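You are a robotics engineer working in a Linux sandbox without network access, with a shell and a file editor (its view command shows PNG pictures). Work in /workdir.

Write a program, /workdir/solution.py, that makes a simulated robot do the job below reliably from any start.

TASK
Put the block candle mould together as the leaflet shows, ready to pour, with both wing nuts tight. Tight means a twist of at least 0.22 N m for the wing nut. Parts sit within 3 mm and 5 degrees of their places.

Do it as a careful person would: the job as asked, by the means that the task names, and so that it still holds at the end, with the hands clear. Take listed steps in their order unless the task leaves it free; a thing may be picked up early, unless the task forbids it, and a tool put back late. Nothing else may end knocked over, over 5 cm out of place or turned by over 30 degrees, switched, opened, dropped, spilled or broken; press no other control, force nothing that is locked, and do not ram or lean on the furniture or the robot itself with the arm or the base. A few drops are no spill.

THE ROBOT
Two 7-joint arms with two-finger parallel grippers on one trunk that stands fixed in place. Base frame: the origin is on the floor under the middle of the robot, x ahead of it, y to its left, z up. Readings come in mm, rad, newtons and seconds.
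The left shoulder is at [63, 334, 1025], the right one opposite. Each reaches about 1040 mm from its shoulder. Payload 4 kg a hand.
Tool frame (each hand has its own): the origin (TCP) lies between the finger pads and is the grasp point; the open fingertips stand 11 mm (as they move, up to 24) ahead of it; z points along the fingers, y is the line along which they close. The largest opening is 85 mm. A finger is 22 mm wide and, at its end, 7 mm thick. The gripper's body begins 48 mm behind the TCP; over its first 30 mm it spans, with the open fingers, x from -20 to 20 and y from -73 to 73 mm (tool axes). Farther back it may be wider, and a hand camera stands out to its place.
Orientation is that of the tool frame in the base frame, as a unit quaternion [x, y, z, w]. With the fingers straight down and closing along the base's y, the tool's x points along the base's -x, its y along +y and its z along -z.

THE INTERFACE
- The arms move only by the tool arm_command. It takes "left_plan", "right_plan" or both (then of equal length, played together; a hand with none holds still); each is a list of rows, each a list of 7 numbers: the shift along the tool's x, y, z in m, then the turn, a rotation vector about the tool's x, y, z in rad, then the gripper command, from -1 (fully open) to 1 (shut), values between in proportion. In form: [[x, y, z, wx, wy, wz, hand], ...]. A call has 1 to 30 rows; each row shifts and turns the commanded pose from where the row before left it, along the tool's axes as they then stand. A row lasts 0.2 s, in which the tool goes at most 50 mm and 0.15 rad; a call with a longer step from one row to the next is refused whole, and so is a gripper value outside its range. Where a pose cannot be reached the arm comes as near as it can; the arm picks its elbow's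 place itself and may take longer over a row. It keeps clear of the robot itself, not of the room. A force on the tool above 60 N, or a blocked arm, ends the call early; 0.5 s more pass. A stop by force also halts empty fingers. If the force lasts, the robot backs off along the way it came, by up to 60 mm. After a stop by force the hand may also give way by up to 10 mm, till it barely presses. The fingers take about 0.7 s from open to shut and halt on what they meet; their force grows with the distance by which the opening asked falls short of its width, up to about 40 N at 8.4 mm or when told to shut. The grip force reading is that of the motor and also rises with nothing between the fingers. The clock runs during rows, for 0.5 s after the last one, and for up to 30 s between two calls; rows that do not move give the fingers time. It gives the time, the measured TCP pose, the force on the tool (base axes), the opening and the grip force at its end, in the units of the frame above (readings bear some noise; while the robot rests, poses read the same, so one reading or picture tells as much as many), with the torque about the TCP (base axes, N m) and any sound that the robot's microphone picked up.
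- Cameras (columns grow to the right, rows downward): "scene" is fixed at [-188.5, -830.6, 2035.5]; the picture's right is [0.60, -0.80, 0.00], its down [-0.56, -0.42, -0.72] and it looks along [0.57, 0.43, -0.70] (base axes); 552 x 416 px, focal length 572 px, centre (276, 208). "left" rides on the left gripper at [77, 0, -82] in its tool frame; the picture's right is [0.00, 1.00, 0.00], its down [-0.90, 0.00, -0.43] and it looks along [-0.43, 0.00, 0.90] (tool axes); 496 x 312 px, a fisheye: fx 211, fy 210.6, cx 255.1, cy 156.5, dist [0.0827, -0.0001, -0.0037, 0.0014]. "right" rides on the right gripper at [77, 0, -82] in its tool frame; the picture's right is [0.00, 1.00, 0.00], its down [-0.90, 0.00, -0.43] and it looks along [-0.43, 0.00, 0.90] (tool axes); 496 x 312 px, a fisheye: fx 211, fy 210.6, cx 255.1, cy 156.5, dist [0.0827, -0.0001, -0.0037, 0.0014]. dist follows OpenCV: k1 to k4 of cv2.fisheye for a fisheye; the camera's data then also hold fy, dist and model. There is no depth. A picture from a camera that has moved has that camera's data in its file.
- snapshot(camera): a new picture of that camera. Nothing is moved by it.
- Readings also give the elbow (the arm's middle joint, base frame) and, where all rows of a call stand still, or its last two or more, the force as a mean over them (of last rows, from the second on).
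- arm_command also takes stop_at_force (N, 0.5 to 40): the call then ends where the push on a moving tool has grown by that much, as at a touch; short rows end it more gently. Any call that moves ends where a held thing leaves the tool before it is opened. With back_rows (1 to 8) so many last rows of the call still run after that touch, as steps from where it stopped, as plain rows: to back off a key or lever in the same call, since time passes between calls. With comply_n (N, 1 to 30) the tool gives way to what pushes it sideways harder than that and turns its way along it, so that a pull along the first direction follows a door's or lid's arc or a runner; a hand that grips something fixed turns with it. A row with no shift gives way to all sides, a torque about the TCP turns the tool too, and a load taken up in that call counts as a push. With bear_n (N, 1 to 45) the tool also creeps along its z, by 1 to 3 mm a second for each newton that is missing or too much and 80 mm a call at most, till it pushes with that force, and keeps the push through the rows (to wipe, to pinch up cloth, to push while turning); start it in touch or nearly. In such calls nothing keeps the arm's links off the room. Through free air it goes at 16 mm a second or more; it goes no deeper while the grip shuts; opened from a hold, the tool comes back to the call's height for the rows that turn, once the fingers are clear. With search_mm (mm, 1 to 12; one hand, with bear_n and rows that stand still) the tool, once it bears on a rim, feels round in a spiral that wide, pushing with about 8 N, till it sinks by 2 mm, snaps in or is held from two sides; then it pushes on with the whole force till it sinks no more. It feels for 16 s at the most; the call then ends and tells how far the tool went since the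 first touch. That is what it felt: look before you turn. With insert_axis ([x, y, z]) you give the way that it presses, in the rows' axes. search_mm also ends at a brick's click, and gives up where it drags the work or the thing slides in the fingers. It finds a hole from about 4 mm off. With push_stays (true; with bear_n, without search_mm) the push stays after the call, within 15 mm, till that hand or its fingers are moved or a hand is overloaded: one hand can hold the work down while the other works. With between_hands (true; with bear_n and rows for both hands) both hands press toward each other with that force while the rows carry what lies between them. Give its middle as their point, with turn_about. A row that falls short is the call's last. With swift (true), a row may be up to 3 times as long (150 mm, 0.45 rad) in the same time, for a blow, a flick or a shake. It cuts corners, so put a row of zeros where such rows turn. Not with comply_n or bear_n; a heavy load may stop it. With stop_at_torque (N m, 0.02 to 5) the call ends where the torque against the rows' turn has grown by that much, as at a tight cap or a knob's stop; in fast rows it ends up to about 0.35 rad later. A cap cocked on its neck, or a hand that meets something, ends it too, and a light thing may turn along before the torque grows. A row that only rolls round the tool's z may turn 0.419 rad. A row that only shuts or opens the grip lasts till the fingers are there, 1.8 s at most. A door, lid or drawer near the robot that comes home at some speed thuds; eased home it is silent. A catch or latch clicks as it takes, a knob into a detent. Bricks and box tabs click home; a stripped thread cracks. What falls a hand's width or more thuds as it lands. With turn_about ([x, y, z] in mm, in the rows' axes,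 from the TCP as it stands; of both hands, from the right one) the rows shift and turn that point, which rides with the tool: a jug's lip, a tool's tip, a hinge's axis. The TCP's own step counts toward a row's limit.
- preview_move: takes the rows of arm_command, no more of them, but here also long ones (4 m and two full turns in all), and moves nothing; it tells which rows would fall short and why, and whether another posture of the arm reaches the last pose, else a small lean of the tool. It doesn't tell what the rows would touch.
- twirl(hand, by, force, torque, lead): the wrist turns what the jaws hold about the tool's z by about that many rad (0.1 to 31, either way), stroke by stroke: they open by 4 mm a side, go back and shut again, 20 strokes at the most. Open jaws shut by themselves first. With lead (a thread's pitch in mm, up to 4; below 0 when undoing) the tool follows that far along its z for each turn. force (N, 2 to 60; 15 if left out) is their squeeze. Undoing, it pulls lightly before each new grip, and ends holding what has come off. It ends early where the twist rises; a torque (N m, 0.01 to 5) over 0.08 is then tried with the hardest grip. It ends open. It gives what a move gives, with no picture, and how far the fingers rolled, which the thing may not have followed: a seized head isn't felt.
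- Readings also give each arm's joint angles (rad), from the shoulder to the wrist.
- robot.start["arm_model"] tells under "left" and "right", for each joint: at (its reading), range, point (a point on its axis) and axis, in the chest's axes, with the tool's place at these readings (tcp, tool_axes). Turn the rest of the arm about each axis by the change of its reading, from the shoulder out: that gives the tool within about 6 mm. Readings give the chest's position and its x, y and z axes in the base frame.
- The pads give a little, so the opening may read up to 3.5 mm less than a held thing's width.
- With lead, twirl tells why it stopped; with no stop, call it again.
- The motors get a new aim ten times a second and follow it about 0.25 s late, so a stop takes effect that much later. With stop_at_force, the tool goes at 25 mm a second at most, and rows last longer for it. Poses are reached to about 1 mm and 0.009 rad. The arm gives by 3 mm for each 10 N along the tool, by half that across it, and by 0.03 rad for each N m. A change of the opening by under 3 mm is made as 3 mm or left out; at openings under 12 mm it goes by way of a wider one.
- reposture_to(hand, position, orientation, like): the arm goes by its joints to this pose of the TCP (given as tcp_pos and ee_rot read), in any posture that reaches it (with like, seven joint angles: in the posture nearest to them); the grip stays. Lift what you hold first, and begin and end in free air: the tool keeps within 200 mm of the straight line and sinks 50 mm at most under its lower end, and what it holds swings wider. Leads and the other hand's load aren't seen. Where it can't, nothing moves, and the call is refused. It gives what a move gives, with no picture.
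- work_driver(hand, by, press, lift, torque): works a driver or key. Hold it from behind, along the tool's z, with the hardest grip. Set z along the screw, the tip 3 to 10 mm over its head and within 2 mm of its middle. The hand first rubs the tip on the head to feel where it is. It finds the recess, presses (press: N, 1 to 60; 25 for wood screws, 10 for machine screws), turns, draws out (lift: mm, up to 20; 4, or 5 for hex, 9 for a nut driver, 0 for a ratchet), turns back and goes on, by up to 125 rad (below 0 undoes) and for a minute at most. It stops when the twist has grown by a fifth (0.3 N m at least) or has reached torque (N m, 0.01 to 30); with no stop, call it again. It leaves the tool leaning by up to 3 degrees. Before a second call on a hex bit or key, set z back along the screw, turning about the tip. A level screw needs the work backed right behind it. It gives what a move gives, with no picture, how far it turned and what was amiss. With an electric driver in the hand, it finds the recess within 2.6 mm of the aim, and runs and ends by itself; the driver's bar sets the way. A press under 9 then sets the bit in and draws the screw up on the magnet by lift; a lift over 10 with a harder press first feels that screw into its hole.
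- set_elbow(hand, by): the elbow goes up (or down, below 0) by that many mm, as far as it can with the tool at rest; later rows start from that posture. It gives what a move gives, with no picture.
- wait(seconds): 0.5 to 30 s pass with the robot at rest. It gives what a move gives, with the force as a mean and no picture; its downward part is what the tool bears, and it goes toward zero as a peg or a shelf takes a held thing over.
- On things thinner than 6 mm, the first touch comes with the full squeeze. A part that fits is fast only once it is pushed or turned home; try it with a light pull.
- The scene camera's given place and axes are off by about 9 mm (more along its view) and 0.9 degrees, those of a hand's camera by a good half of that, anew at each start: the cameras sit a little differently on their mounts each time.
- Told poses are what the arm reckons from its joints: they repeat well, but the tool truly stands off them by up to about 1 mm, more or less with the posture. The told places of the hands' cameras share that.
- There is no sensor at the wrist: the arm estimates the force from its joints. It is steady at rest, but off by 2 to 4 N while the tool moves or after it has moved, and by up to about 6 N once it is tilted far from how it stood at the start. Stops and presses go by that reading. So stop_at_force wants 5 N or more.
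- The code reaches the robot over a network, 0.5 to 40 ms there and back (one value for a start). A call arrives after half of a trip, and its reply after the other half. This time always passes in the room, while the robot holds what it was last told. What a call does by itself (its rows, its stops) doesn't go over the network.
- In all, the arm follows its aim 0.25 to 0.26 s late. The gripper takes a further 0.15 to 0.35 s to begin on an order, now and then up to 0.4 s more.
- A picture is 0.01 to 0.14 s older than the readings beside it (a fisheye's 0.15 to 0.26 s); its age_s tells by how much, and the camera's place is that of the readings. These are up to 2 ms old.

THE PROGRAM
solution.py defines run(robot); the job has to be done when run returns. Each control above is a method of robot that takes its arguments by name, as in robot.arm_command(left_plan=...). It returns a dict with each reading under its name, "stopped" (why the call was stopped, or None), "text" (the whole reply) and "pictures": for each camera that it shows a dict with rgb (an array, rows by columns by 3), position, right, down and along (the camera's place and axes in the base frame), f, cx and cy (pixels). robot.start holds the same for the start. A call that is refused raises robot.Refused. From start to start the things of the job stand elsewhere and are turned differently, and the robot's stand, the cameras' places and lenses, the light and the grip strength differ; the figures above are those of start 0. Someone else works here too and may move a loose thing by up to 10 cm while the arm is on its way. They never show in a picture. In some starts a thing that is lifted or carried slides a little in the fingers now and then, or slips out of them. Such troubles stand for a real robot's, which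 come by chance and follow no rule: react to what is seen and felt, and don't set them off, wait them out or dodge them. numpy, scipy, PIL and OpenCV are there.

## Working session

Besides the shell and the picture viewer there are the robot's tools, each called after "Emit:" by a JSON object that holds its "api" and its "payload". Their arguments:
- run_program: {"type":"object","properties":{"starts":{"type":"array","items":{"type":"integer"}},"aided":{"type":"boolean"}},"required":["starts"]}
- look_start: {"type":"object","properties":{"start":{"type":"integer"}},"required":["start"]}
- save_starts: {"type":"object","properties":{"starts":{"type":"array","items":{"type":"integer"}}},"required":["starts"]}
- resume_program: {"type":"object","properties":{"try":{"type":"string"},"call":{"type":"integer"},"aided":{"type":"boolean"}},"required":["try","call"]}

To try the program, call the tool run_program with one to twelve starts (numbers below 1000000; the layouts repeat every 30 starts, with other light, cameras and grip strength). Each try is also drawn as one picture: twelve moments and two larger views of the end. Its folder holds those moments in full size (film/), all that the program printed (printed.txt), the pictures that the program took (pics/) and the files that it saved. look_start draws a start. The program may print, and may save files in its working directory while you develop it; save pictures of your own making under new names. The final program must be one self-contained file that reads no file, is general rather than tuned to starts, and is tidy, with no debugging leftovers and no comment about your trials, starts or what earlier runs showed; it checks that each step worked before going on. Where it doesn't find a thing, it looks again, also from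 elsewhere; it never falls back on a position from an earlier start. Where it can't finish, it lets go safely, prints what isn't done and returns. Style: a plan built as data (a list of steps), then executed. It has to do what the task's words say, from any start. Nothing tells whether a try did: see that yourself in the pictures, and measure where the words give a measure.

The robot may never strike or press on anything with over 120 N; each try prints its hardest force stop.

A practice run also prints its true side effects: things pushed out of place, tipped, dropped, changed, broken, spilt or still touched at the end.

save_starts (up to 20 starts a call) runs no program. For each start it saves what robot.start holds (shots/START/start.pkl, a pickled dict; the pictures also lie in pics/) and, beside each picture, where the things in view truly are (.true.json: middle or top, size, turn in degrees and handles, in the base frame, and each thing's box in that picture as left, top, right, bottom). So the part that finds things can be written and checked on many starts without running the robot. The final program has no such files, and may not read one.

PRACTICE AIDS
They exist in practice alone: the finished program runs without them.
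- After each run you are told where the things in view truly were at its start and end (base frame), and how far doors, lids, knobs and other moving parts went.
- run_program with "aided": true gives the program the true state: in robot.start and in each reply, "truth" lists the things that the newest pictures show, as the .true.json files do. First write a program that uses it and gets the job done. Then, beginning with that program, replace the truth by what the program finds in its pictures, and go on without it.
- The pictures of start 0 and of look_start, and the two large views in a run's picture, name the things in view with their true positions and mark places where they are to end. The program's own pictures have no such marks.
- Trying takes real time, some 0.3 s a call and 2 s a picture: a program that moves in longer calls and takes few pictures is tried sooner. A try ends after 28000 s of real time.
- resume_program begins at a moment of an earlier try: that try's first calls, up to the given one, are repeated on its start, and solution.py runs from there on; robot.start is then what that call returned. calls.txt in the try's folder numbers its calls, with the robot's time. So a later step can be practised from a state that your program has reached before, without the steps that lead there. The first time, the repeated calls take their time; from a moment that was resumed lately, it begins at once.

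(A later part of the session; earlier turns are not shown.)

View /workdir/view/a.png

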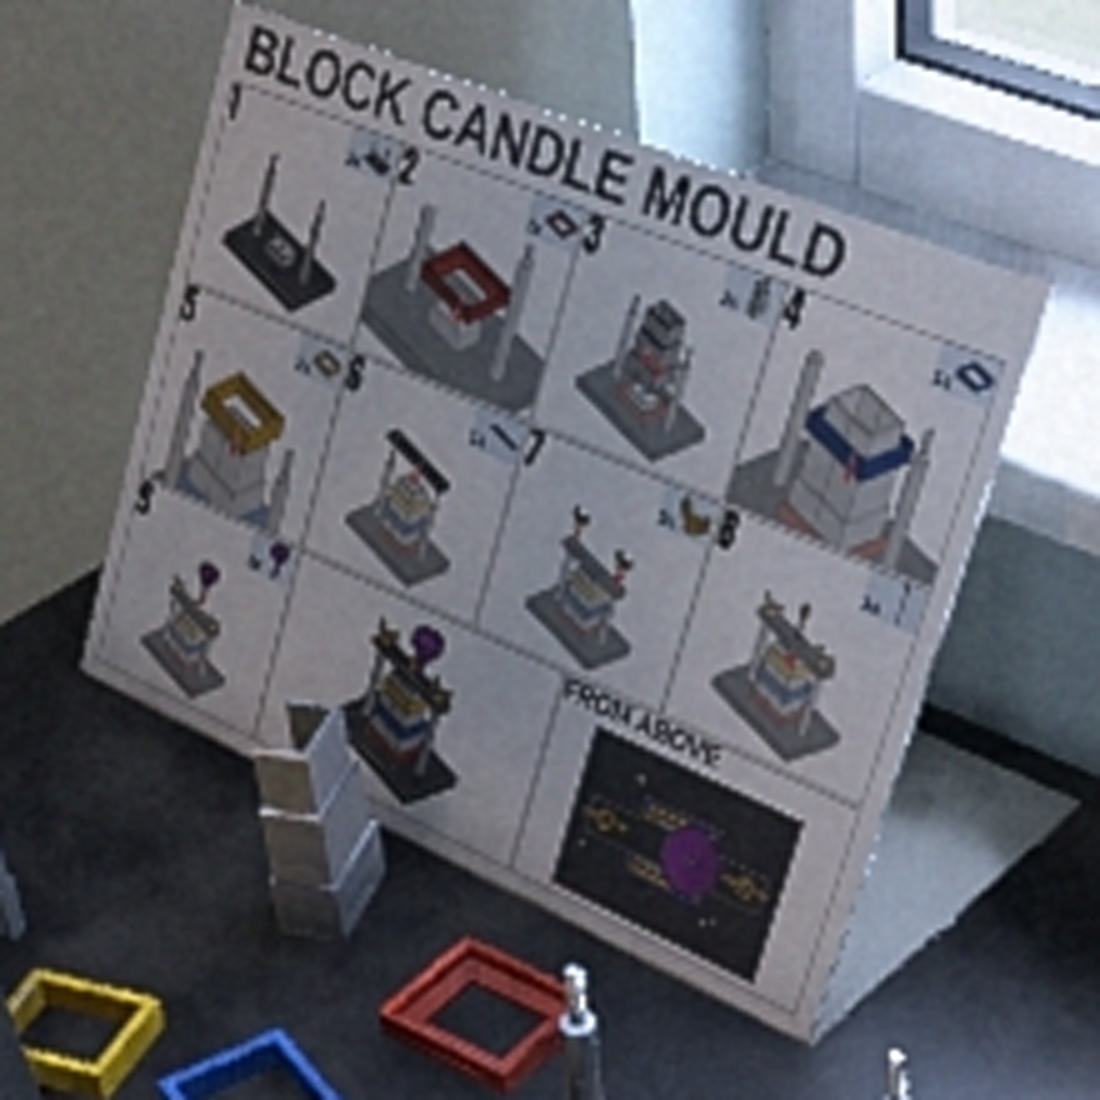

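View /workdir/runs/003_start4/pics/000_scene.png

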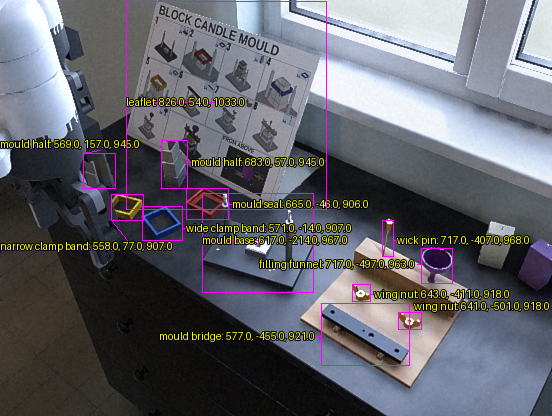

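```bash
cd /workdir; ls -R runs; python3 -c "
import cv2,numpy as np
for k in range(1):
    ims=[cv2.imread(f'shots/{s}/pics/000_left.png') for s in range(k*12,k*12+12)]
    cv2.imwrite(f'view/l{k}.png',np.vstack([np.hstack(ims[i*3:i*3+3]) for i in range(4)]))
"
```

```text
runs:
003_start4

runs/003_start4:
pics

runs/003_start4/pics:
000_left.json
000_left.png
000_right.json
000_right.png
000_scene.json
000_scene.png
```

View /workdir/view/l0.png

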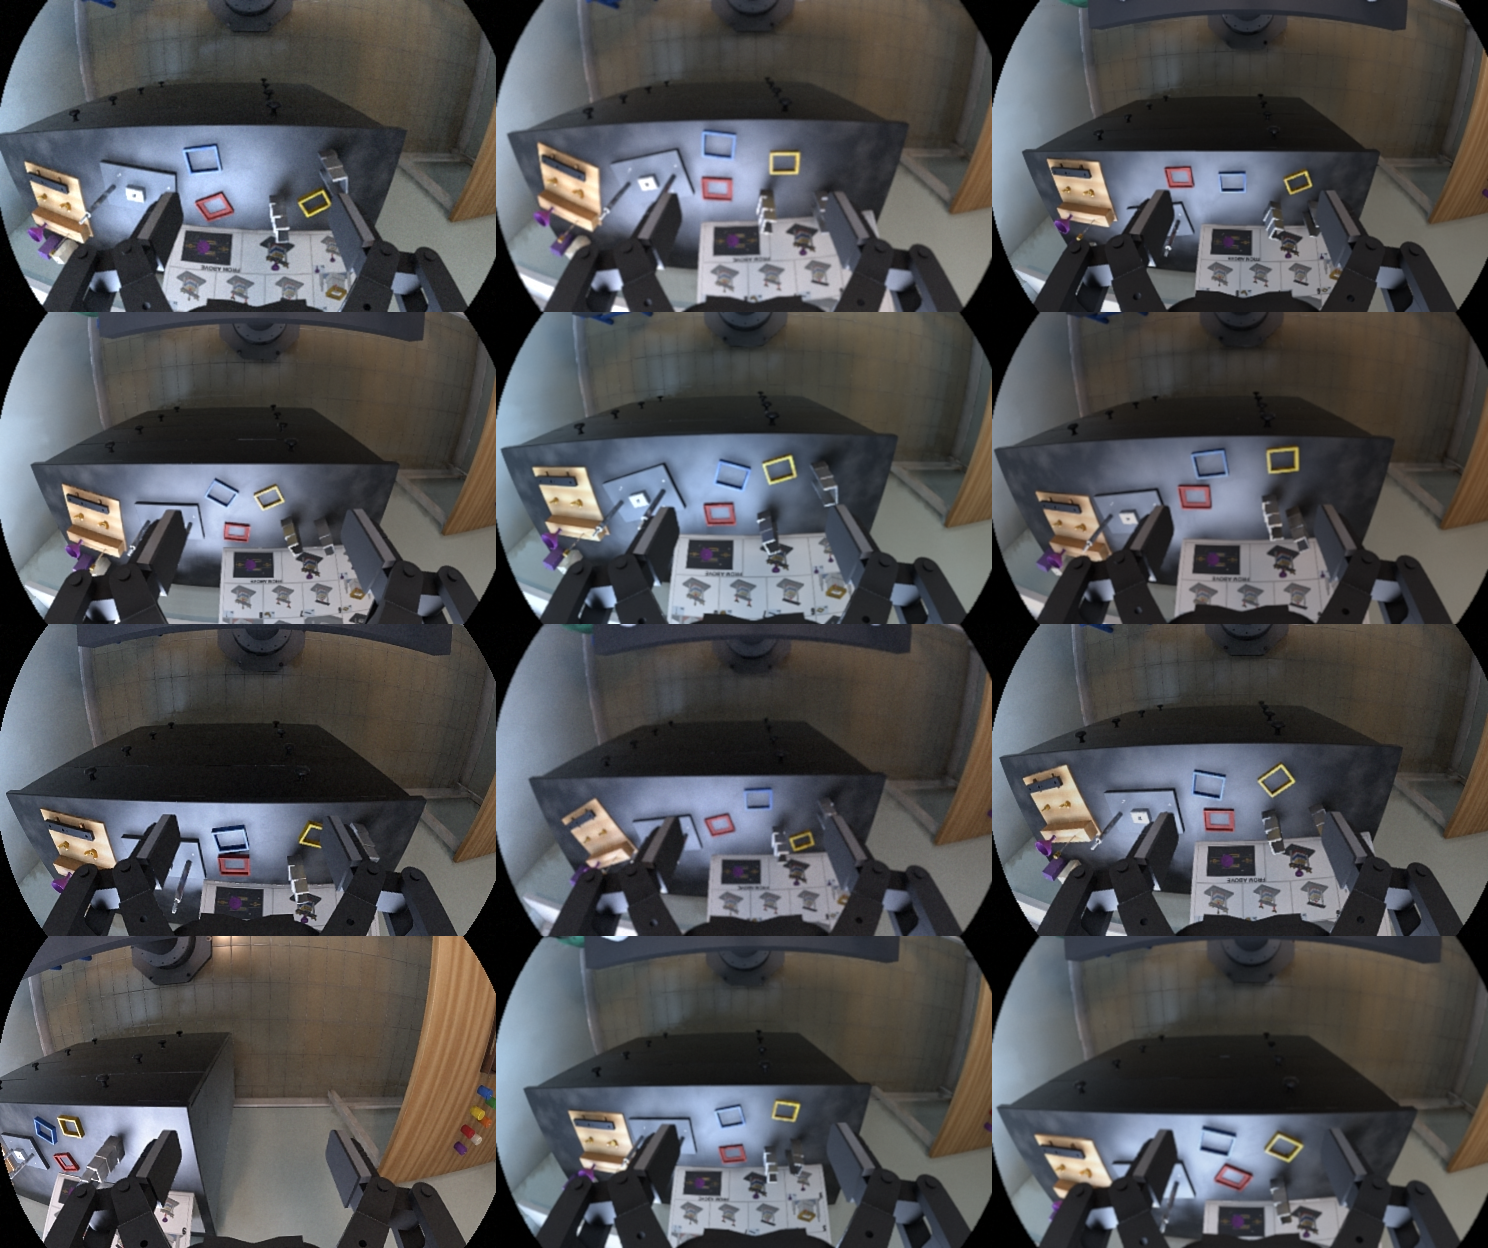

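```bash
cd /workdir; cat > dev/lib0.py <<'E'
import numpy as np, pickle, cv2
from scipy.spatial.transform import Rotation as Rot
DOWN=np.array([[-1.,0,0],[0,1,0],[0,0,-1]])
CAMP=np.array([77.,0,-82])
def rz(d): return Rot.from_euler('z',d,degrees=True).as_matrix()
def ry(d): return Rot.from_euler('y',d,degrees=True).as_matrix()
def rx(d): return Rot.from_euler('x',d,degrees=True).as_matrix()
def down(yaw=0,pitch=0,roll=0): return rz(yaw)@ry(-pitch)@rx(roll)@DOWN
class Arm:
    def __init__(s,robot,side):
        s.r=robot;s.side=side;s.g=-1.;s.take(robot.start);s.n=0
        w=robot.start[side+'_grip_width']
        if w<84: s.g=1. if robot.start[side+'_grasp_force']>5 else 1-2*w/85
    def take(s,d):
        s.d=d;s.p=np.array(d[s.side+'_tcp_pos'],float);s.R=Rot.from_quat(d[s.side+'_ee_rot']).as_matrix()
        s.f=np.array(d[s.side+'_force']);s.w=d[s.side+'_grip_width'];s.t=np.array(d[s.side+'_ft_torque'])
    def rows(s,p,R,step=40,turn=.12,p0=None,R0=None):
        p0=s.p if p0 is None else p0; R0=s.R if R0 is None else R0
        p=np.array(p,float);rv=Rot.from_matrix(R0.T@R).as_rotvec()
        n=int(max(1,np.ceil(np.linalg.norm(p-p0)/step),np.ceil(np.linalg.norm(rv)/turn)))
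        out=[]
        for i in range(n):
            Ri=R0@Rot.from_rotvec(rv*i/n).as_matrix()
            out.append([*(Ri.T@(p-p0)/n/1000),*(rv/n),s.g])
        return [[float(v) for v in r] for r in out]
    def send(s,rows,**kw):
        for i in range(0,len(rows),30):
            d=s.r.arm_command(**{s.side+'_plan':rows[i:i+30]},**kw);s.take(d)
            if d['stopped']: print('STOP',d['stopped']);break
        return d
    def move(s,p,R=None,step=40,turn=.12,**kw):
        R=s.R if R is None else R
        d=s.send(s.rows(p,R,step,turn),**kw)
        print(s.side,'move',np.round(p,1),'err',np.round(s.p-p,1),np.round(np.degrees(Rot.from_matrix(s.R@R.T).as_rotvec()),2),'f',s.f,'w',s.w,'t',d['clock'],list(d.get('pictures',{})))
        return d
    def grip(s,w,n=1):
        s.g=float(np.clip(1-2*w/85,-1,1));d=s.send([[0,0,0,0,0,0,s.g]]*n)
        print('grip',w,'->',s.w,d[s.side+'_grasp_force'],s.f);return d
    def snap(s,name):
        d=s.r.snapshot(camera=s.side);pic=d['pictures'][s.side]
        pickle.dump(dict(pic=pic,p=s.p,R=s.R,w=s.w,truth=d.get('truth'),side=s.side),open(name+'.pkl','wb'))
        cv2.imwrite(name+'.png',pic['rgb'][...,::-1]);return pic
    def campose(s,target,dist,R,up=12):
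        a=np.radians(25.5-up);al=R@np.array([-np.sin(a),0,np.cos(a)])
        return np.array(target)-al*dist-R@CAMP
def truth(d):
    t=d['truth']
    return t['things'] if isinstance(t,dict) else t
E
cat > dev/e1.py <<'E'
def run(robot):
    print(robot.start['truth'])
    L=Arm(robot,'left');Rr=Arm(robot,'right')
    d=Rr.move([350,-500,1200],down())
    print(d['text']); print(d.keys())
    n=np.array([.89,0,-.454]);u=np.array([.454,0,.89]);o=np.array([730,54,900.])
    R=down(0,38)
    L.grip(85)
    k=0
    for h,ys in [(215,[150,50,-50,-150]),(135,[-150,-50,50,150]),(55,[-140,-40])]:
        for y in ys:
            if h<100: R=down(0,25)
            t=o+u*h+[0,y,0]
            L.move(L.campose(t,165,R,8),R)
            L.snap(f'leaf{k}');k+=1
E
cat dev/lib0.py dev/e1.py > solution.py
```

```text
(no output)
```

Emit:
{"api": "run_program", "payload": {"starts": [4], "aided": true}}

```text
start 4: the program ran to its end; ended at 24 s after 22 calls; force stops 0; side effects: none; picture: runs/004_start4/film.png
truly, at the start (base frame, mm): mould base middle [617.0, -214.0, 967.0], turned -74.0 degrees; mould seal middle [665.0, -46.0, 906.0], turned -88.0 degrees; mould half middle [683.0, 57.0, 945.0], turned -67.0 degrees; mould half middle [569.0, 157.0, 945.0], turned 102.0 degrees; wide clamp band middle [571.0, -14.0, 907.0], turned -107.0 degrees; narrow clamp band middle [558.0, 77.0, 907.0], turned -73.0 degrees; mould bridge middle [577.0, -455.0, 921.0], turned -91.0 degrees; wick pin middle [717.0, -407.0, 968.0], turned -91.0 degrees; filling funnel middle [717.0, -497.0, 963.0], turned -91.0 degrees; wing nut middle [643.0, -411.0, 918.0], turned -99.0 degrees; wing nut middle [641.0, -501.0, 918.0], turned -83.0 degrees; leaflet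 middle [826.0, 54.0, 1033.0], turned -90.0 degrees
truly, at the end (base frame, mm): mould base middle [617.0, -214.0, 967.0], turned -74.0 degrees; mould seal middle [665.0, -46.0, 906.0], turned -88.0 degrees; mould half middle [683.0, 57.0, 945.0], turned -67.0 degrees; mould half middle [569.0, 157.0, 945.0], turned 102.0 degrees; wide clamp band middle [571.0, -14.0, 907.0], turned -107.0 degrees; narrow clamp band middle [558.0, 77.0, 907.0], turned -73.0 degrees; mould bridge middle [577.0, -455.0, 921.0], turned -91.0 degrees; wick pin middle [717.0, -407.0, 968.0], turned -91.0 degrees; filling funnel middle [717.0, -497.0, 963.0], turned -91.0 degrees; wing nut middle [643.0, -411.0, 918.0], turned -99.0 degrees; wing nut middle [641.0, -501.0, 918.0], turned -83.0 degrees; leaflet middle [826.0, 54.0, 1033.0], turned -90.0 degrees; top black chest drawer middle [649.0, -190.0, 765.0], slid to 0.0 (shut 0.0, open 353.0); fittings rack middle [647.0, -456.0, 922.0], turned -91.0 degrees
truly, parts that move: top black chest drawer slides from 0 (shut) to 353 (open) mm: 0 at the start, 0 to 0 on the way, 0 at the end
'size': [420.0, 193.0, 265.0], 'yaw': -90.0, 'tilt': 0, 'foot_top_z': [900.0, 1165.0]}]
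right move [ 350 -500 1200] err [-0.1  0.3  0.9] [ 0.   -0.23 -0.11] f [ 0.6 -0.5 -1. ] w 85.1 t 2.7 []
clock: 2.7
left_tcp_pos: [459.4, 23.5, 1190.3]
left_ee_rot: [0.001, 1.0, 0.0, 0.0]
left_force: [-0.7, -0.5, 0.7]
left_ft_torque: [-0.02, 0.0, -0.1]
left_grip_width: 85.1
left_grasp_force: 0.1
left_joint angles: [0.63, 0.52, -0.056, 0.695, 0.03, 1.927, 2.475]
left_elbow: [232.1, 210.7, 1390.2]
right_tcp_pos: [349.9, -499.7, 1200.9]
right_ee_rot: [0.001, 1.0, 0.0, 0.002]
right_force: [0.6, -0.5, -1.0]
right_ft_torque: [0.22, 0.03, -0.09]
right_grip_width: 85.1
right_grasp_force: 0.1
right_joint angles: [1.508, -0.504, 1.271, 1.321, 0.517, 1.93, 3.061]
right_elbow: [57.0, -528.0, 1396.1]
right joints allow a turn about the tool's z of: [6.283, -0.175]
chest position: [0.0, 0.1, 1024.7]
chest axes: [[1.0, 0.0, 0.0], [0.0, 1.0, 0.0], [0.0, 0.0, 1.0]]
dict_keys(['stopped', 'text', 'clock', 'left_tcp_pos', 'left_ee_rot', 'left_force', 'left_ft_torque', 'left_grip_width', 'left_grasp_force', 'left_joint angles', 'left_elbow', 'right_tcp_pos', 'right_ee_rot', 'right_force', 'right_ft_torque', 'right_grip_width', 'right_grasp_force', 'right_joint angles', 'right_elbow', "right joints allow a turn about the tool's z of", 'chest position', 'chest axes', 'truth', 'pictures'])
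grip 85 -> 85.1 0.1 [-0.6 -0.6  0.8]
left move [ 802.8  204.  1167.6] err [-0.4  0.5  0.1] [-0.07  0.3  -0.15] f [-0.3 -0.7 -1.5] w 85.1 t 5.9 []
left move [ 802.8  104.  1167.6] err [0.4 1.5 0. ] [-0.07 -0.17  0.22] f [-1.4 -0.9 -1.6] w 85.1 t 7.8 []
left move [ 802.8    4.  1167.6] err [-1.4 22.  -1.6] [-0.15 -0.54  0.07] f [-1.5 -0.8 -1.1] w 85.1 t 10.5 []
left move [ 802.8  -96.  1167.6] err [ -3.2 112.6  -2.5] [-0.14 -0.79 -0.29] f [-0.8  0.1 -1.2] w 85.1 t 12.2 []
left move [ 766.5  -96.  1096.4] err [-0.9  1.4 -0.5] [-0.18 -0.64  0.18] f [-1.3  0.  -1.1] w 85.1 t 14.9 []
left move [ 766.5    4.  1096.4] err [ 1.2 -0.9  1. ] [ 0.11  0.44 -0.32] f [-0.5 -0.5 -2. ] w 85.1 t 16.4 []
left move [ 766.5  104.  1096.4] err [ 0.2 -1.  -0.4] [0.03 0.19 0.25] f [-0.7  0.3 -1.5] w 85.1 t 18.3 []
left move [ 766.5  204.  1096.4] err [0.  0.2 0.5] [-0.11 -0.17 -0.04] f [-1.   0.1 -1.2] w 85.1 t 19.6 []
left move [ 747.9  -86.  1028.8] err [ 0.4 23.2  4.1] [-0.11 -1.24 -0.02] f [-1.2  0.  -0.9] w 85.1 t 22.6 []
left move [ 747.9   14.  1028.8] err [0.1 0.7 0.1] [ 0.02  0.04 -0.11] f [ 0.3 -0.2 -1.1] w 85.1 t 24.2 []
```

```bash
cd /workdir; ls runs/004_start4 runs/004_start4/*/ | head -70; cat > dev/vis.py <<'E'
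import numpy as np, cv2, pickle
def project(pic,P):
    P=np.asarray(P,float)-pic['position']
    x,y,z=P@pic['right'],P@pic['down'],P@pic['along']
    if 'dist' not in pic: return np.stack([pic['cx']+pic['f']*x/z,pic['cy']+pic['f']*y/z],-1)
    r=np.hypot(x,y)+1e-9;t=np.arctan2(r,z);k=pic['dist'];t2=t*t
    td=t*(1+t2*(k[0]+t2*(k[1]+t2*(k[2]+t2*k[3]))))
    return np.stack([pic['cx']+pic['f']*td*x/r,pic['cy']+pic['fy']*td*y/r],-1)
def warp(pic,o,ex,ey,w,h,s):
    """image of the plane about o; columns along ex, rows along ey, s px per mm"""
    u,v=np.meshgrid((np.arange(int(w*s))-int(w*s)/2)/s,(np.arange(int(h*s))-int(h*s)/2)/s)
    P=np.array(o)+u[...,None]*np.array(ex)+v[...,None]*np.array(ey)
    uv=project(pic,P).astype(np.float32)
    return cv2.remap(np.ascontiguousarray(pic['rgb'][...,::-1]),uv[...,0],uv[...,1],cv2.INTER_CUBIC)
def load(p): return pickle.load(open(p,'rb'))
def gam(im,g=.7): return (255*(im/255.)**g).astype(np.uint8)
def grid(ims,n):
    ims=list(ims)
    while len(ims)%n: ims.append(np.zeros_like(ims[0]))
    return np.vstack([np.hstack(ims[i:i+n]) for i in range(0,len(ims),n)])
E
python3 -c "
import sys;sys.path.insert(0,'dev')
from vis import *
u=np.array([.454,0,.89]);o=np.array([730,54,900.])
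ims=[]
for k,(h,y) in {0:(215,150),1:(215,50),2:(215,-50),3:(215,-150),7:(135,150),6:(135,50),5:(135,-50),4:(135,-150),9:(55,-40),8:(55,-140)}.items():
    d=load(f'runs/004_start4/leaf{k}.pkl')
    ims.append(warp(d['pic'],o+u*h+[0,y,0],[0,-1,0],-u,130,130,4))
cv2.imwrite('view/a.png',grid(ims[:6],3))
cv2.imwrite('view/b.png',grid(ims[6:],2))
"
```

```text
runs/004_start4:
calls.txt
film
film.png
leaf0.pkl
leaf0.png
leaf1.pkl
leaf1.png
leaf2.pkl
leaf2.png
leaf3.pkl
leaf3.png
leaf4.pkl
leaf4.png
leaf5.pkl
leaf5.png
leaf6.pkl
leaf6.png
leaf7.pkl
leaf7.png
leaf8.pkl
leaf8.png
leaf9.pkl
leaf9.png
pics
printed.txt
solution.py

runs/004_start4/film/:
00_0s.png
01_0s.png
02_6s.png
03_6s.png
04_12s.png
05_12s.png
06_18s.png
07_18s.png
08_24s.png
09_24s.png
10_24s.png
11_24s.png

runs/004_start4/pics/:
000_left.json
000_left.png
000_right.json
000_right.png
000_scene.json
000_scene.png
005_left.json
005_left.png
007_left.json
007_left.png
009_left.json
009_left.png
012_left.json
012_left.png
014_left.json
014_left.png
016_left.json
016_left.png
019_left.json
019_left.png
021_left.json
021_left.png
023_left.json
023_left.png
026_left.json
026_left.png
```

View /workdir/view/a.png

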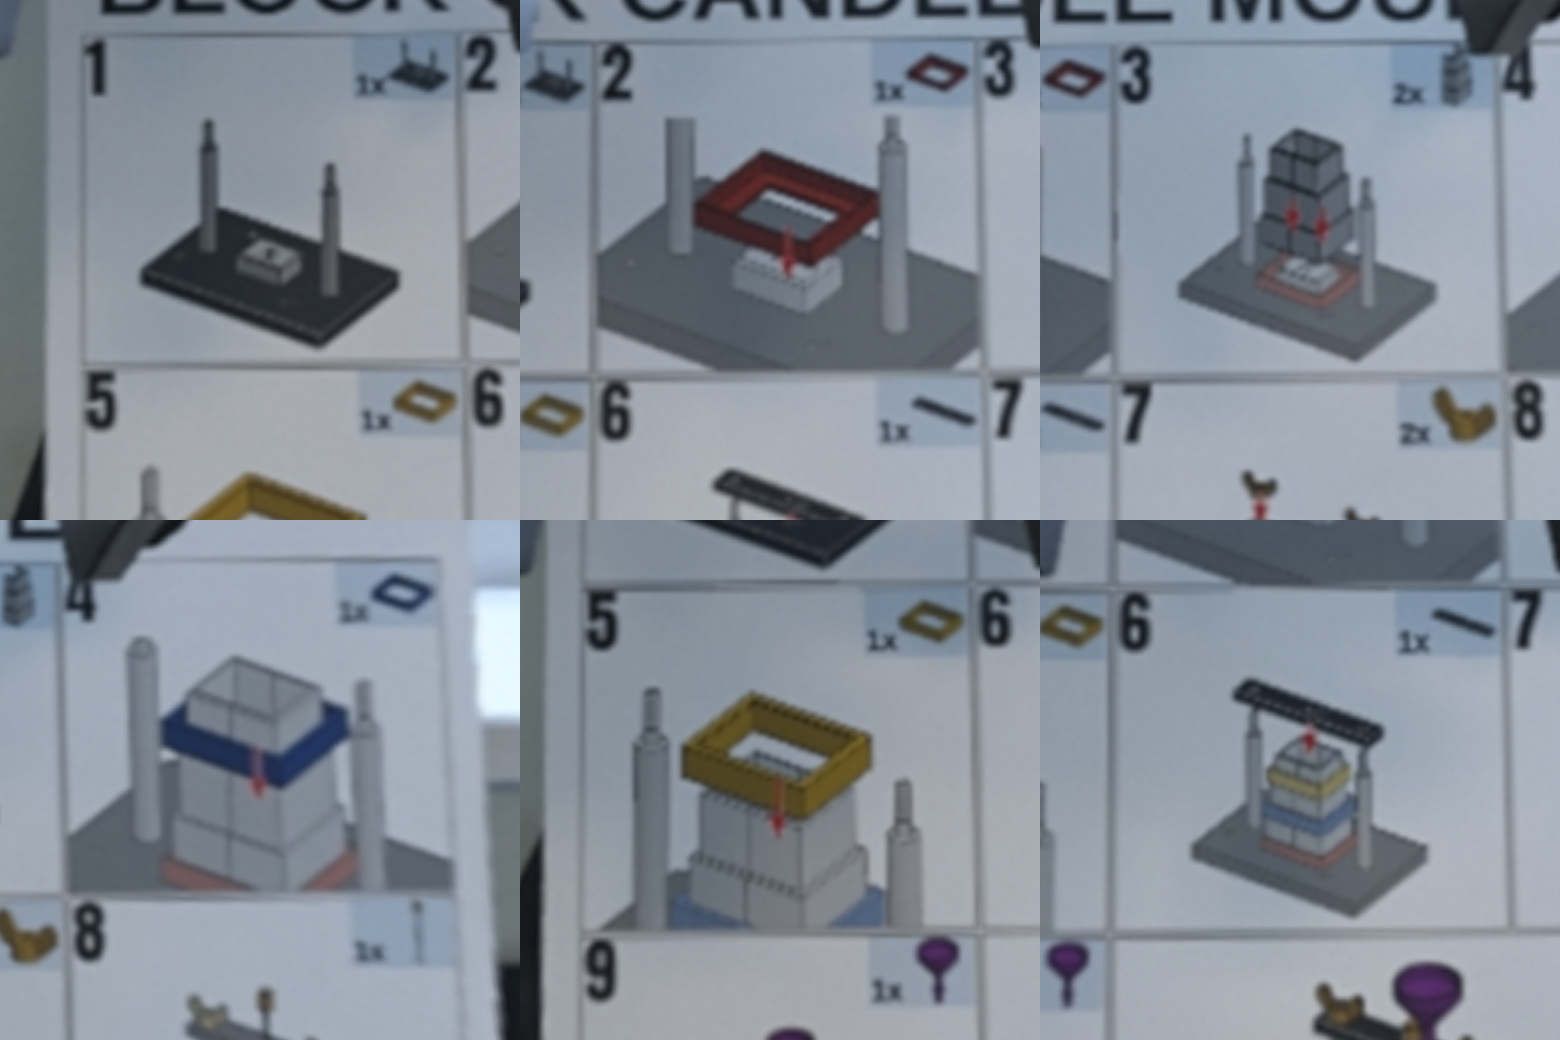

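View /workdir/view/b.png

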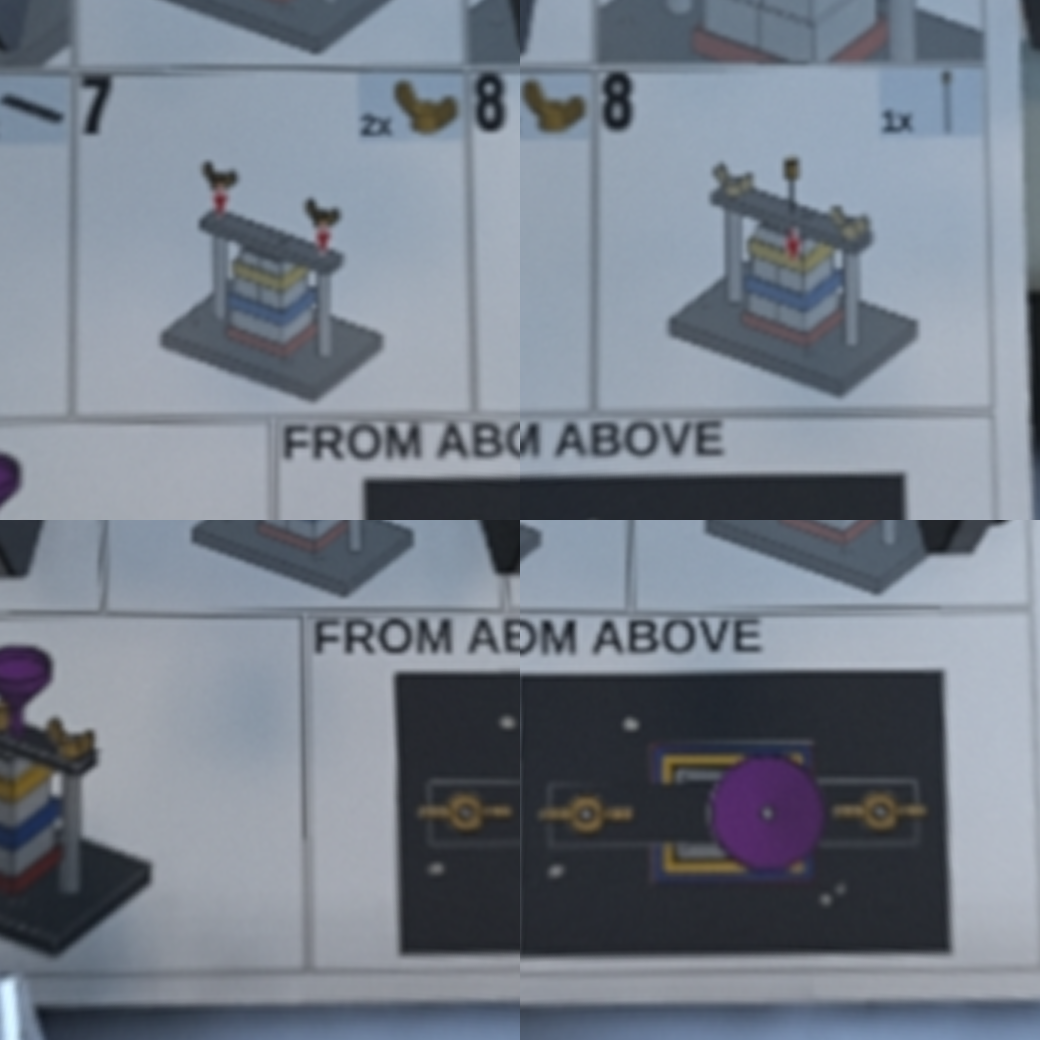

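```bash
cd /workdir; python3 -c "
import sys;sys.path.insert(0,'dev')
from vis import *
ims=[]
for s,(x,y) in {7:(370,20),3:(370,30),8:(230,100),6:(340,0)}.items():
    im=cv2.imread(f'shots/{s}/pics/000_scene.png')[y:y+230,x:x+180]
    ims.append(gam(cv2.resize(im,None,fx=3,fy=3,interpolation=cv2.INTER_CUBIC),.55))
cv2.imwrite('view/a.png',grid(ims[:3],3))
"
cat > dev/kin.py <<'E'
import numpy as np,pickle,json
from scipy.spatial.transform import Rotation as Rot
def truth(s):
    th={}
    for c in ['scene','left','right']:
        for t in json.load(open(f'/workdir/shots/{s}/pics/000_{c}.true.json'))['things']:
            th[(t['name'],tuple(t['centre']))]=t
    return list(th.values())
if __name__=='__main__':
  for s in range(30):
    th=truth(s);d=pickle.load(open(f'shots/{s}/start.pkl','rb'))
    b=[t for t in th if t['name']=='mould base'][0];a=np.radians(b['yaw']);c=np.array(b['centre'][:2]);e=np.array([np.cos(a),np.sin(a)])
    S=np.array([60,-330]);SL=np.array([60,330])
    f=lambda n,S=S:[int(np.linalg.norm(np.array(t['centre'][:2])-S)) for t in th if t['name']==n]
    print(s,b['centre'][:2],b['yaw'],'rods',[int(np.linalg.norm(c+k*57*e-S)) for k in(-1,1)],'baseL',f('mould base',SL),'pin',f('wick pin'),'fun',f('filling funnel'),'half',f('mould half'),'seal',f('mould seal'),'nb',f('narrow clamp band'),np.round(d['right_joint angles'],1)[[0,2,4,6]],np.round(d['left_joint angles'],1)[[0,2,4,6]])
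E
python3 dev/kin.py
```

```text
0 [622.0, -209.0] -99.0 rods [597, 556] baseL [778] pin [714] fun [717] half [721, 700] seal [663] nb [761] [-0.8  0.4 -0.  -1.9] [ 0.6 -0.1  0.   2.5]
1 [612.0, -222.0] -79.0 rods [565, 565] baseL [780] pin [684] fun [676] half [700, 774] seal [629] nb [643] [-0.1  0.2  0.  -2.8] [ 0.7 -0.1  0.1  2.4]
2 [696.0, -237.0] -80.0 rods [643, 646] baseL [852] pin [631] fun [649] half [710, 769] seal [523] nb [676] [ 0.   0.3  0.  -2.8] [ 0.8 -0.1  0.   2.3]
3 [646.0, -240.0] -89.0 rods [603, 587] baseL [817] pin [698] fun [701] half [715, 769] seal [670] nb [612] [1.5 1.  0.3 2.7] [ 0.8 -0.   0.   2.3]
4 [617.0, -214.0] -74.0 rods [567, 575] baseL [778] pin [661] fun [677] half [733, 704] seal [668] nb [643] [1.4 0.7 0.2 2.5] [ 0.6 -0.1  0.   2.5]
5 [660.0, -236.0] -83.0 rods [611, 608] baseL [824] pin [734] fun [745] half [701, 761] seal [608] nb [632] [ 0.   0.7 -0.2 -2.5] [ 0.6 -0.   0.   2.5]
6 [625.0, -223.0] -89.0 rods [587, 568] baseL [790] pin [653] fun [660] half [693, 702] seal [634] nb [647] [-0.3  0.   0.  -2.8] [ 0.8 -0.1  0.   2.3]
7 [654.0, -232.0] -81.0 rods [605, 604] baseL [817] pin [665] fun [715] half [708, 714] seal [610] nb [763] [-0.1  0.2  0.  -2.8] [ 0.8  0.  -0.   2.3]
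8 [637.0, -226.0] -87.0 rods [596, 581] baseL [801] pin [642] fun [675] half [707, 756] seal [654] nb [632] [ 0.3  0.9 -0.1 -2.5] [ 0.6 -0.1  0.1  2.4]
9 [644.0, -229.0] -89.0 rods [604, 586] baseL [808] pin [680] fun [695] half [723, 714] seal [662] nb [608] [-0.2  0.2 -0.  -2.7] [ 0.7  1.3 -0.1 -2.6]
10 [627.0, -198.0] -89.0 rods [596, 572] baseL [774] pin [672] fun [680] half [748, 764] seal [698] nb [661] [ 0.6  1.1 -0.2 -2.6] [ 0.8  0.  -0.   2.4]
11 [657.0, -229.0] -84.0 rods [611, 604] baseL [817] pin [670] fun [686] half [715, 705] seal [642] nb [620] [1.8 0.9 0.4 2.4] [ 0.8 -0.   0.   2.3]
12 [626.0, -197.0] -91.0 rods [597, 570] baseL [773] pin [687] fun [698] half [727, 776] seal [635] nb [692] [1.9 1.  0.5 2.3] [ 0.6 -0.1  0.1  2.5]
13 [706.0, -231.0] -103.0 rods [676, 634] baseL [855] pin [648] fun [675] half [683, 770] seal [546] nb [636] [ 0.7  1.2 -0.2 -2.7] [ 0.7 -0.   0.   2.4]
14 [623.0, -217.0] -76.0 rods [574, 579] baseL [784] pin [663] fun [682] half [698, 765] seal [656] nb [636] [1.8 1.1 0.4 2.5] [ 0.8  0.  -0.   2.4]
15 [623.0, -233.0] -93.0 rods [586, 561] baseL [796] pin [634] fun [674] half [689, 735] seal [650] nb [670] [-0.5 -0.1 -0.  -2.8] [ 0.7 -0.1  0.   2.4]
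16 [616.0, -218.0] -102.0 rods [592, 547] baseL [780] pin [651] fun [664] half [684, 740] seal [646] nb [617] [ 0.2  0.8 -0.1 -2.6] [ 0.7 -0.   0.   2.5]
17 [612.0, -222.0] -99.0 rods [584, 545] baseL [780] pin [673] fun [678] half [698, 708] seal [641] nb [628] [1.8 1.1 0.4 2.6] [ 1.   0.2 -0.1  2.3]
18 [653.0, -236.0] -71.0 rods [593, 612] baseL [819] pin [689] fun [688] half [700, 779] seal [673] nb [662] [ 0.2  0.4 -0.  -3. ] [ 0.6 -0.2  0.1  2.5]
19 [635.0, -208.0] -94.0 rods [605, 574] baseL [787] pin [682] fun [707] half [697, 722] seal [671] nb [626] [1.8 1.1 0.4 2.5] [ 0.7 -0.1  0.   2.4]
20 [622.0, -227.0] -77.0 rods [571, 576] baseL [791] pin [668] fun [674] half [719, 752] seal [686] nb [659] [-1.9 -1.3 -0.2 -2.5] [ 0.8  0.  -0.   2.4]
21 [653.0, -240.0] -89.0 rods [609, 594] baseL [822] pin [647] fun [666] half [677, 755] seal [499] nb [673] [1.8 1.1 0.4 2.5] [ 0.7 -0.   0.   2.4]
22 [627.0, -212.0] -104.0 rods [606, 556] baseL [784] pin [667] fun [675] half [679, 737] seal [722] nb [694] [1.8 1.1 0.4 2.5] [ 0.6 -0.3  0.2  2.4]
23 [624.0, -205.0] -80.0 rods [582, 578] baseL [777] pin [692] fun [719] half [694, 761] seal [673] nb [659] [1.9 1.2 0.5 2.6] [ 0.8  0.1 -0.   2.4]
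24 [620.0, -212.0] -92.0 rods [588, 561] baseL [779] pin [665] fun [696] half [704, 746] seal [644] nb [607] [1.4 1.  0.3 2.7] [ 0.3  0.7 -0.1 -2.7]
25 [629.0, -224.0] -92.0 rods [593, 569] baseL [794] pin [666] fun [667] half [720, 765] seal [644] nb [618] [ 0.2  0.4 -0.  -2.9] [ 1.   0.2 -0.1  2.3]
26 [631.0, -211.0] -97.0 rods [604, 567] baseL [786] pin [684] fun [721] half [691, 699] seal [662] nb [637] [-0.1  0.1 -0.  -2.9] [ 0.8 -0.   0.   2.3]
27 [622.0, -219.0] -92.0 rods [588, 562] baseL [785] pin [696] fun [697] half [699, 719] seal [651] nb [639] [1.5 1.  0.3 2.7] [ 0.6 -0.1  0.   2.4]
28 [619.0, -211.0] -76.0 rods [572, 576] baseL [777] pin [639] fun [674] half [691, 761] seal [665] nb [661] [-0.2  0.1  0.  -2.9] [ 0.7 -0.   0.   2.5]
29 [634.0, -221.0] -107.0 rods [612, 559] baseL [795] pin [681] fun [724] half [693, 782] seal [668] nb [638] [ 0.   0.5 -0.  -2.7] [ 0.6 -0.1  0.1  2.4]
```

View /workdir/view/a.png

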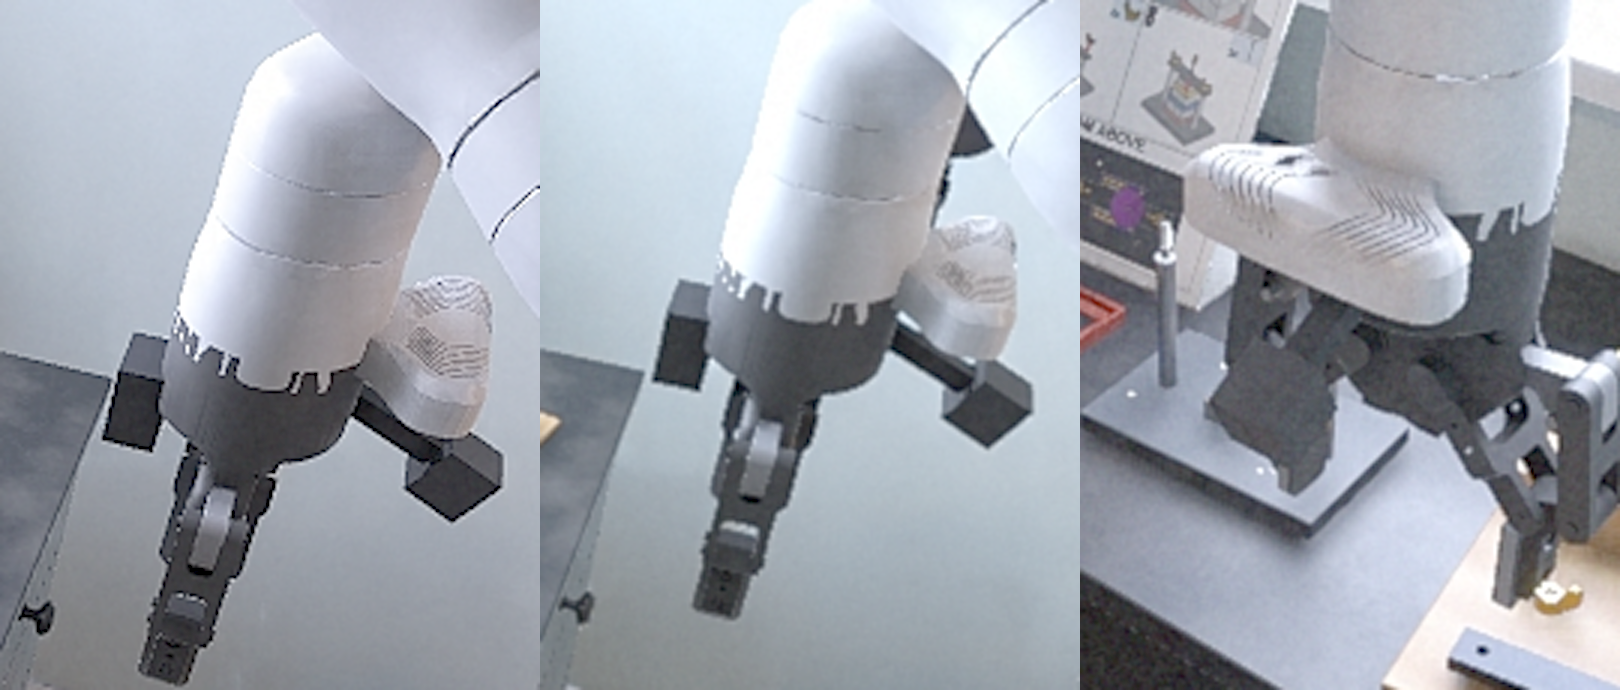

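```bash
cd /workdir; cat > dev/e2.py <<'E'
def run(robot):
    T={}
    for t in truth(robot.start): T.setdefault(t['name'],[]).append(t)
    L=Arm(robot,'left');A=Arm(robot,'right')
    L.move([400,400,1200],down())
    def rep(a,p,R,like):
        d=robot.reposture_to(hand=a.side,position=[float(v) for v in p],orientation=Rot.from_matrix(R).as_quat().tolist(),like=like);a.take(d);print(d[a.side+'_joint angles'],a.p,d['clock'])
    rep(A,[450,-330,1150],down(180),[0,.5,0,1,0,1.6,0])
    def views(a,name,c,lst,safe=1120):
        for k,(yaw,pitch,dist,up) in enumerate(lst):
            R=rz(yaw)@ry(pitch)@DOWN
            p=a.campose(c,dist,R,up)
            a.move([a.p[0],a.p[1],max(a.p[2],safe)])
            a.move([p[0],p[1],max(p[2],safe)],R)
            a.move(p,R)
            a.snap(f'{name}{k}')
        a.move([a.p[0],a.p[1],max(a.p[2],safe)])
    b=np.array(T['mould base'][0]['centre']);b[2]=915
    views(A,'base',b,[(196,20,190,20),(196,45,150,20),(196,0,230,0),(106,0,240,0),(286,0,240,0)],1080)
    views(A,'rod',b+[-16,55,105],[(196,20,125,15),(110,0,130,0)],1080)
    views(A,'bridge',T['mould bridge'][0]['centre'],[(180,15,125,15),(180,0,135,0),(90,0,135,0)],1060)
    views(A,'nut',[643,-411,918],[(180,15,125,15),(90,0,135,0)],1060)
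    views(A,'pin',[717,-407,990],[(180,25,150,15),(90,-10,170,0)],1080)
    views(A,'funnel',[717,-497,980],[(180,25,150,15),(90,-10,160,0)],1080)
    views(A,'seal',T['mould seal'][0]['centre'],[(180,15,125,15),(180,35,125,15)],1080)
    views(A,'wide',T['wide clamp band'][0]['centre'],[(180,15,125,15),(180,35,125,15)],1080)
    A.move([450,-400,1150],down(180))
    rep(L,[450,200,1150],down(180),[0,.5,0,1,0,1.6,0])
    views(L,'narrow',T['narrow clamp band'][0]['centre'],[(180,15,155,15)],1080)
    views(L,'half',[569,157,970],[(192,15,145,15),(192,-10,155,0),(102,-15,160,0),(282,-15,160,0),(192,60,140,10)],1080)
E
cat dev/lib0.py dev/e2.py > solution.py
cat > dev/plot.py <<'E'
import sys;sys.path.insert(0,'dev')
from vis import *
from kin import truth
ims=[]
col={'mould seal':(0,0,255),'wide clamp band':(255,80,0),'narrow clamp band':(0,200,200),'mould half':(0,0,0)}
for s in range(30):
    im=np.full((210,440,3),255,np.uint8)
    for t in truth(s):
        a=np.radians(t['yaw']);c=np.array(t['centre'][:2]);ex=np.array([np.cos(a),np.sin(a)]);ey=np.array([-ex[1],ex[0]])
        P=np.array([c+i*ex*t['size'][0]/2+j*ey*t['size'][1]/2 for i,j in[(1,1),(1,-1),(-1,-1),(-1,1)]])
        cv2.polylines(im,[np.int32(np.stack([(270-P[:,1])/2,(880-P[:,0])/2],1))],True,col.get(t['name'],(120,120,120)))
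    cv2.putText(im,str(s),(5,200),0,.6,(0,0,0));cv2.rectangle(im,(0,0),(439,209),(0,128,0))
    ims.append(im)
cv2.imwrite('view/a.png',grid(ims,4))
E
python3 dev/plot.py
```

```text
(no output)
```

Emit:
{"api": "run_program", "payload": {"starts": [4], "aided": true}}

```text
start 4: the program ran to its end; ended at 163 s after 118 calls; force stops 0; side effects: none; picture: runs/005_start4/film.png
truly, at the start (base frame, mm): mould base middle [617.0, -214.0, 967.0], turned -74.0 degrees; mould seal middle [665.0, -46.0, 906.0], turned -88.0 degrees; mould half middle [683.0, 57.0, 945.0], turned -67.0 degrees; mould half middle [569.0, 157.0, 945.0], turned 102.0 degrees; wide clamp band middle [571.0, -14.0, 907.0], turned -107.0 degrees; narrow clamp band middle [558.0, 77.0, 907.0], turned -73.0 degrees; mould bridge middle [577.0, -455.0, 921.0], turned -91.0 degrees; wick pin middle [717.0, -407.0, 968.0], turned -91.0 degrees; filling funnel middle [717.0, -497.0, 963.0], turned -91.0 degrees; wing nut middle [643.0, -411.0, 918.0], turned -99.0 degrees; wing nut middle [641.0, -501.0, 918.0], turned -83.0 degrees; leaflet middle [826.0, 54.0, 1033.0], turned -90.0 degrees
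truly, at the end (base frame, mm): mould base middle [617.0, -214.0, 967.0], turned -74.0 degrees; mould seal middle [665.0, -46.0, 906.0], turned -88.0 degrees; mould half middle [683.0, 57.0, 945.0], turned -67.0 degrees; mould half middle [569.0, 157.0, 945.0], turned 102.0 degrees; wide clamp band middle [571.0, -15.0, 907.0], turned -108.0 degrees; narrow clamp band middle [558.0, 77.0, 907.0], turned -73.0 degrees; mould bridge middle [577.0, -455.0, 921.0], turned -91.0 degrees; wick pin middle [719.0, -408.0, 968.0], turned -85.0 degrees; filling funnel middle [717.0, -497.0, 963.0], turned -91.0 degrees; wing nut middle [643.0, -411.0, 918.0], turned -99.0 degrees; wing nut middle [642.0, -501.0, 918.0], turned -83.0 degrees; fittings rack middle [647.0, -456.0, 922.0], turned -91.0 degrees; leaflet middle [826.0, 54.0, 1033.0], turned -90.0 degrees
truly, parts that move: top black chest drawer slides from 0 (shut) to 353 (open) mm: 0 at the start, 0 to 0 on the way, 0 at the end; second black chest drawer slides from 0 (shut) to 353 (open) mm: 0 at the start, 0 to 0 on the way, 0 at the end
 -1.9 12.5] w 85.7 t 115.5 []
right move [ 504.   -13.6 1080. ] err [-0.4 -1.3 -6.2] [0.04 0.22 0.25] f [ 0.3 -0.5  0.4] w 85.1 t 117.2 []
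right move [ 450 -400 1150] err [0.1 0.7 0.2] [0.34 0.11 0.34] f [-0.2 -0.5  1.2] w 85.1 t 119.7 []
[0.274, 0.239, -0.061, 1.251, 0.012, 1.655, -0.33] [ 450.1  199.8 1150. ] 130.1
left move [ 450.1  199.8 1150. ] err [-0.1  0.5  0.1] [-0.   -0.11  0.  ] f [ 0.7 -0.4  0.4] w 85.1 t 130.8 []
left move [ 492.7   77.  1080. ] err [ 0.4  0.9 -0.6] [ 0.33 -0.17  0.16] f [ 0.  -0.5 -0.6] w 85.1 t 132.9 []
left move [492.7  77.  962.4] err [ 0.1 -0.8  0.5] [-0.14  0.18  0.21] f [ 0.8 -0.7 -0.4] w 85.1 t 134.0 []
left move [ 492.8   76.2 1080. ] err [-0.3 -1.1 -0.5] [0. 0. 0.] f [-0.2 -0.7 -2.1] w 85.1 t 135.9 []
left move [ 492.5   75.1 1080. ] err [ 0.1  0.2 -0.6] [0. 0. 0.] f [-0.1 -0.6 -2. ] w 85.1 t 136.6 []
left move [ 505.9  143.6 1080. ] err [ 0.2  1.  -0.4] [-0.13 -0.15 -0.32] f [ 0.3 -2.  -1.5] w 85.1 t 137.5 []
left move [ 505.9  143.6 1015.4] err [-0.1 -0.6  0.9] [ 0.26 -0.11  0.19] f [-2.  -0.3 -0.1] w 85.1 t 138.4 []
left move [ 505.8  143.  1080. ] err [-0.5 -0.3 -0.1] [-0.12  0.1  -0.01] f [-0.7 -1.7 -1.9] w 85.1 t 139.4 []
left move [ 568.9  157.  1080. ] err [-0.   0.4 -0.4] [-0.09 -0.2  -0.12] f [-1.  -0.5  0.1] w 85.1 t 140.7 []
left move [ 568.9  157.  1028.8] err [0.6 0.  0.7] [-0.    0.03 -0.13] f [ 0.5 -0.8  0. ] w 85.1 t 142.4 []
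left move [ 569.5  157.  1080. ] err [0.2 0.3 0. ] [ 0.01 -0.11  0.  ] f [-0.1 -0.8 -0.6] w 85.1 t 143.3 []
left move [ 570.7  148.9 1080. ] err [ 0.4 -0.9  0.2] [0.18 0.22 0.14] f [ 0.4 -0.8 -1.3] w 85.1 t 146.6 []
left move [ 570.7  148.9 1032.4] err [-0.6  0.6  0.7] [-0.05  0.1   0.3 ] f [-0.4 -1.  -0.6] w 85.1 t 147.5 []
left move [ 570.1  149.5 1080. ] err [ 0.  -0.5 -0.7] [-0.07 -0.07 -0.17] f [ 0.2 -1.3 -1.5] w 85.1 t 148.5 []
left move [ 567.3  165.1 1080. ] err [0.3 0.5 0.9] [-0.07  0.42 -0.03] f [-0.4  0.2 -0.7] w 85.1 t 154.4 []
left move [ 567.3  165.1 1032.4] err [ 0.6  0.3 -0.7] [ 0.14 -0.06 -0.12] f [ 0.2 -1.5  0.4] w 85.1 t 155.3 []
left move [ 567.9  165.4 1080. ] err [-0.8  0.4  0.1] [ 0.18 -0.29  0.13] f [-0.5 -1.  -1.2] w 85.1 t 156.2 []
left move [ 504.8  143.4 1080. ] err [-0.1 -0.6 -0.4] [-0.32  0.13  0.02] f [-0.5  0.3 -1.7] w 85.1 t 160.1 []
left move [504.8 143.4 962.2] err [ 0.4  0.1 -0.3] [ 0.07 -0.24  0.09] f [-1.2  1.1 -2.2] w 85.1 t 161.3 []
left move [ 505.2  143.5 1080. ] err [0.5 0.  0.9] [-0.12  0.15 -0.06] f [-0.9  0.2 -3.2] w 85.1 t 162.6 []
```

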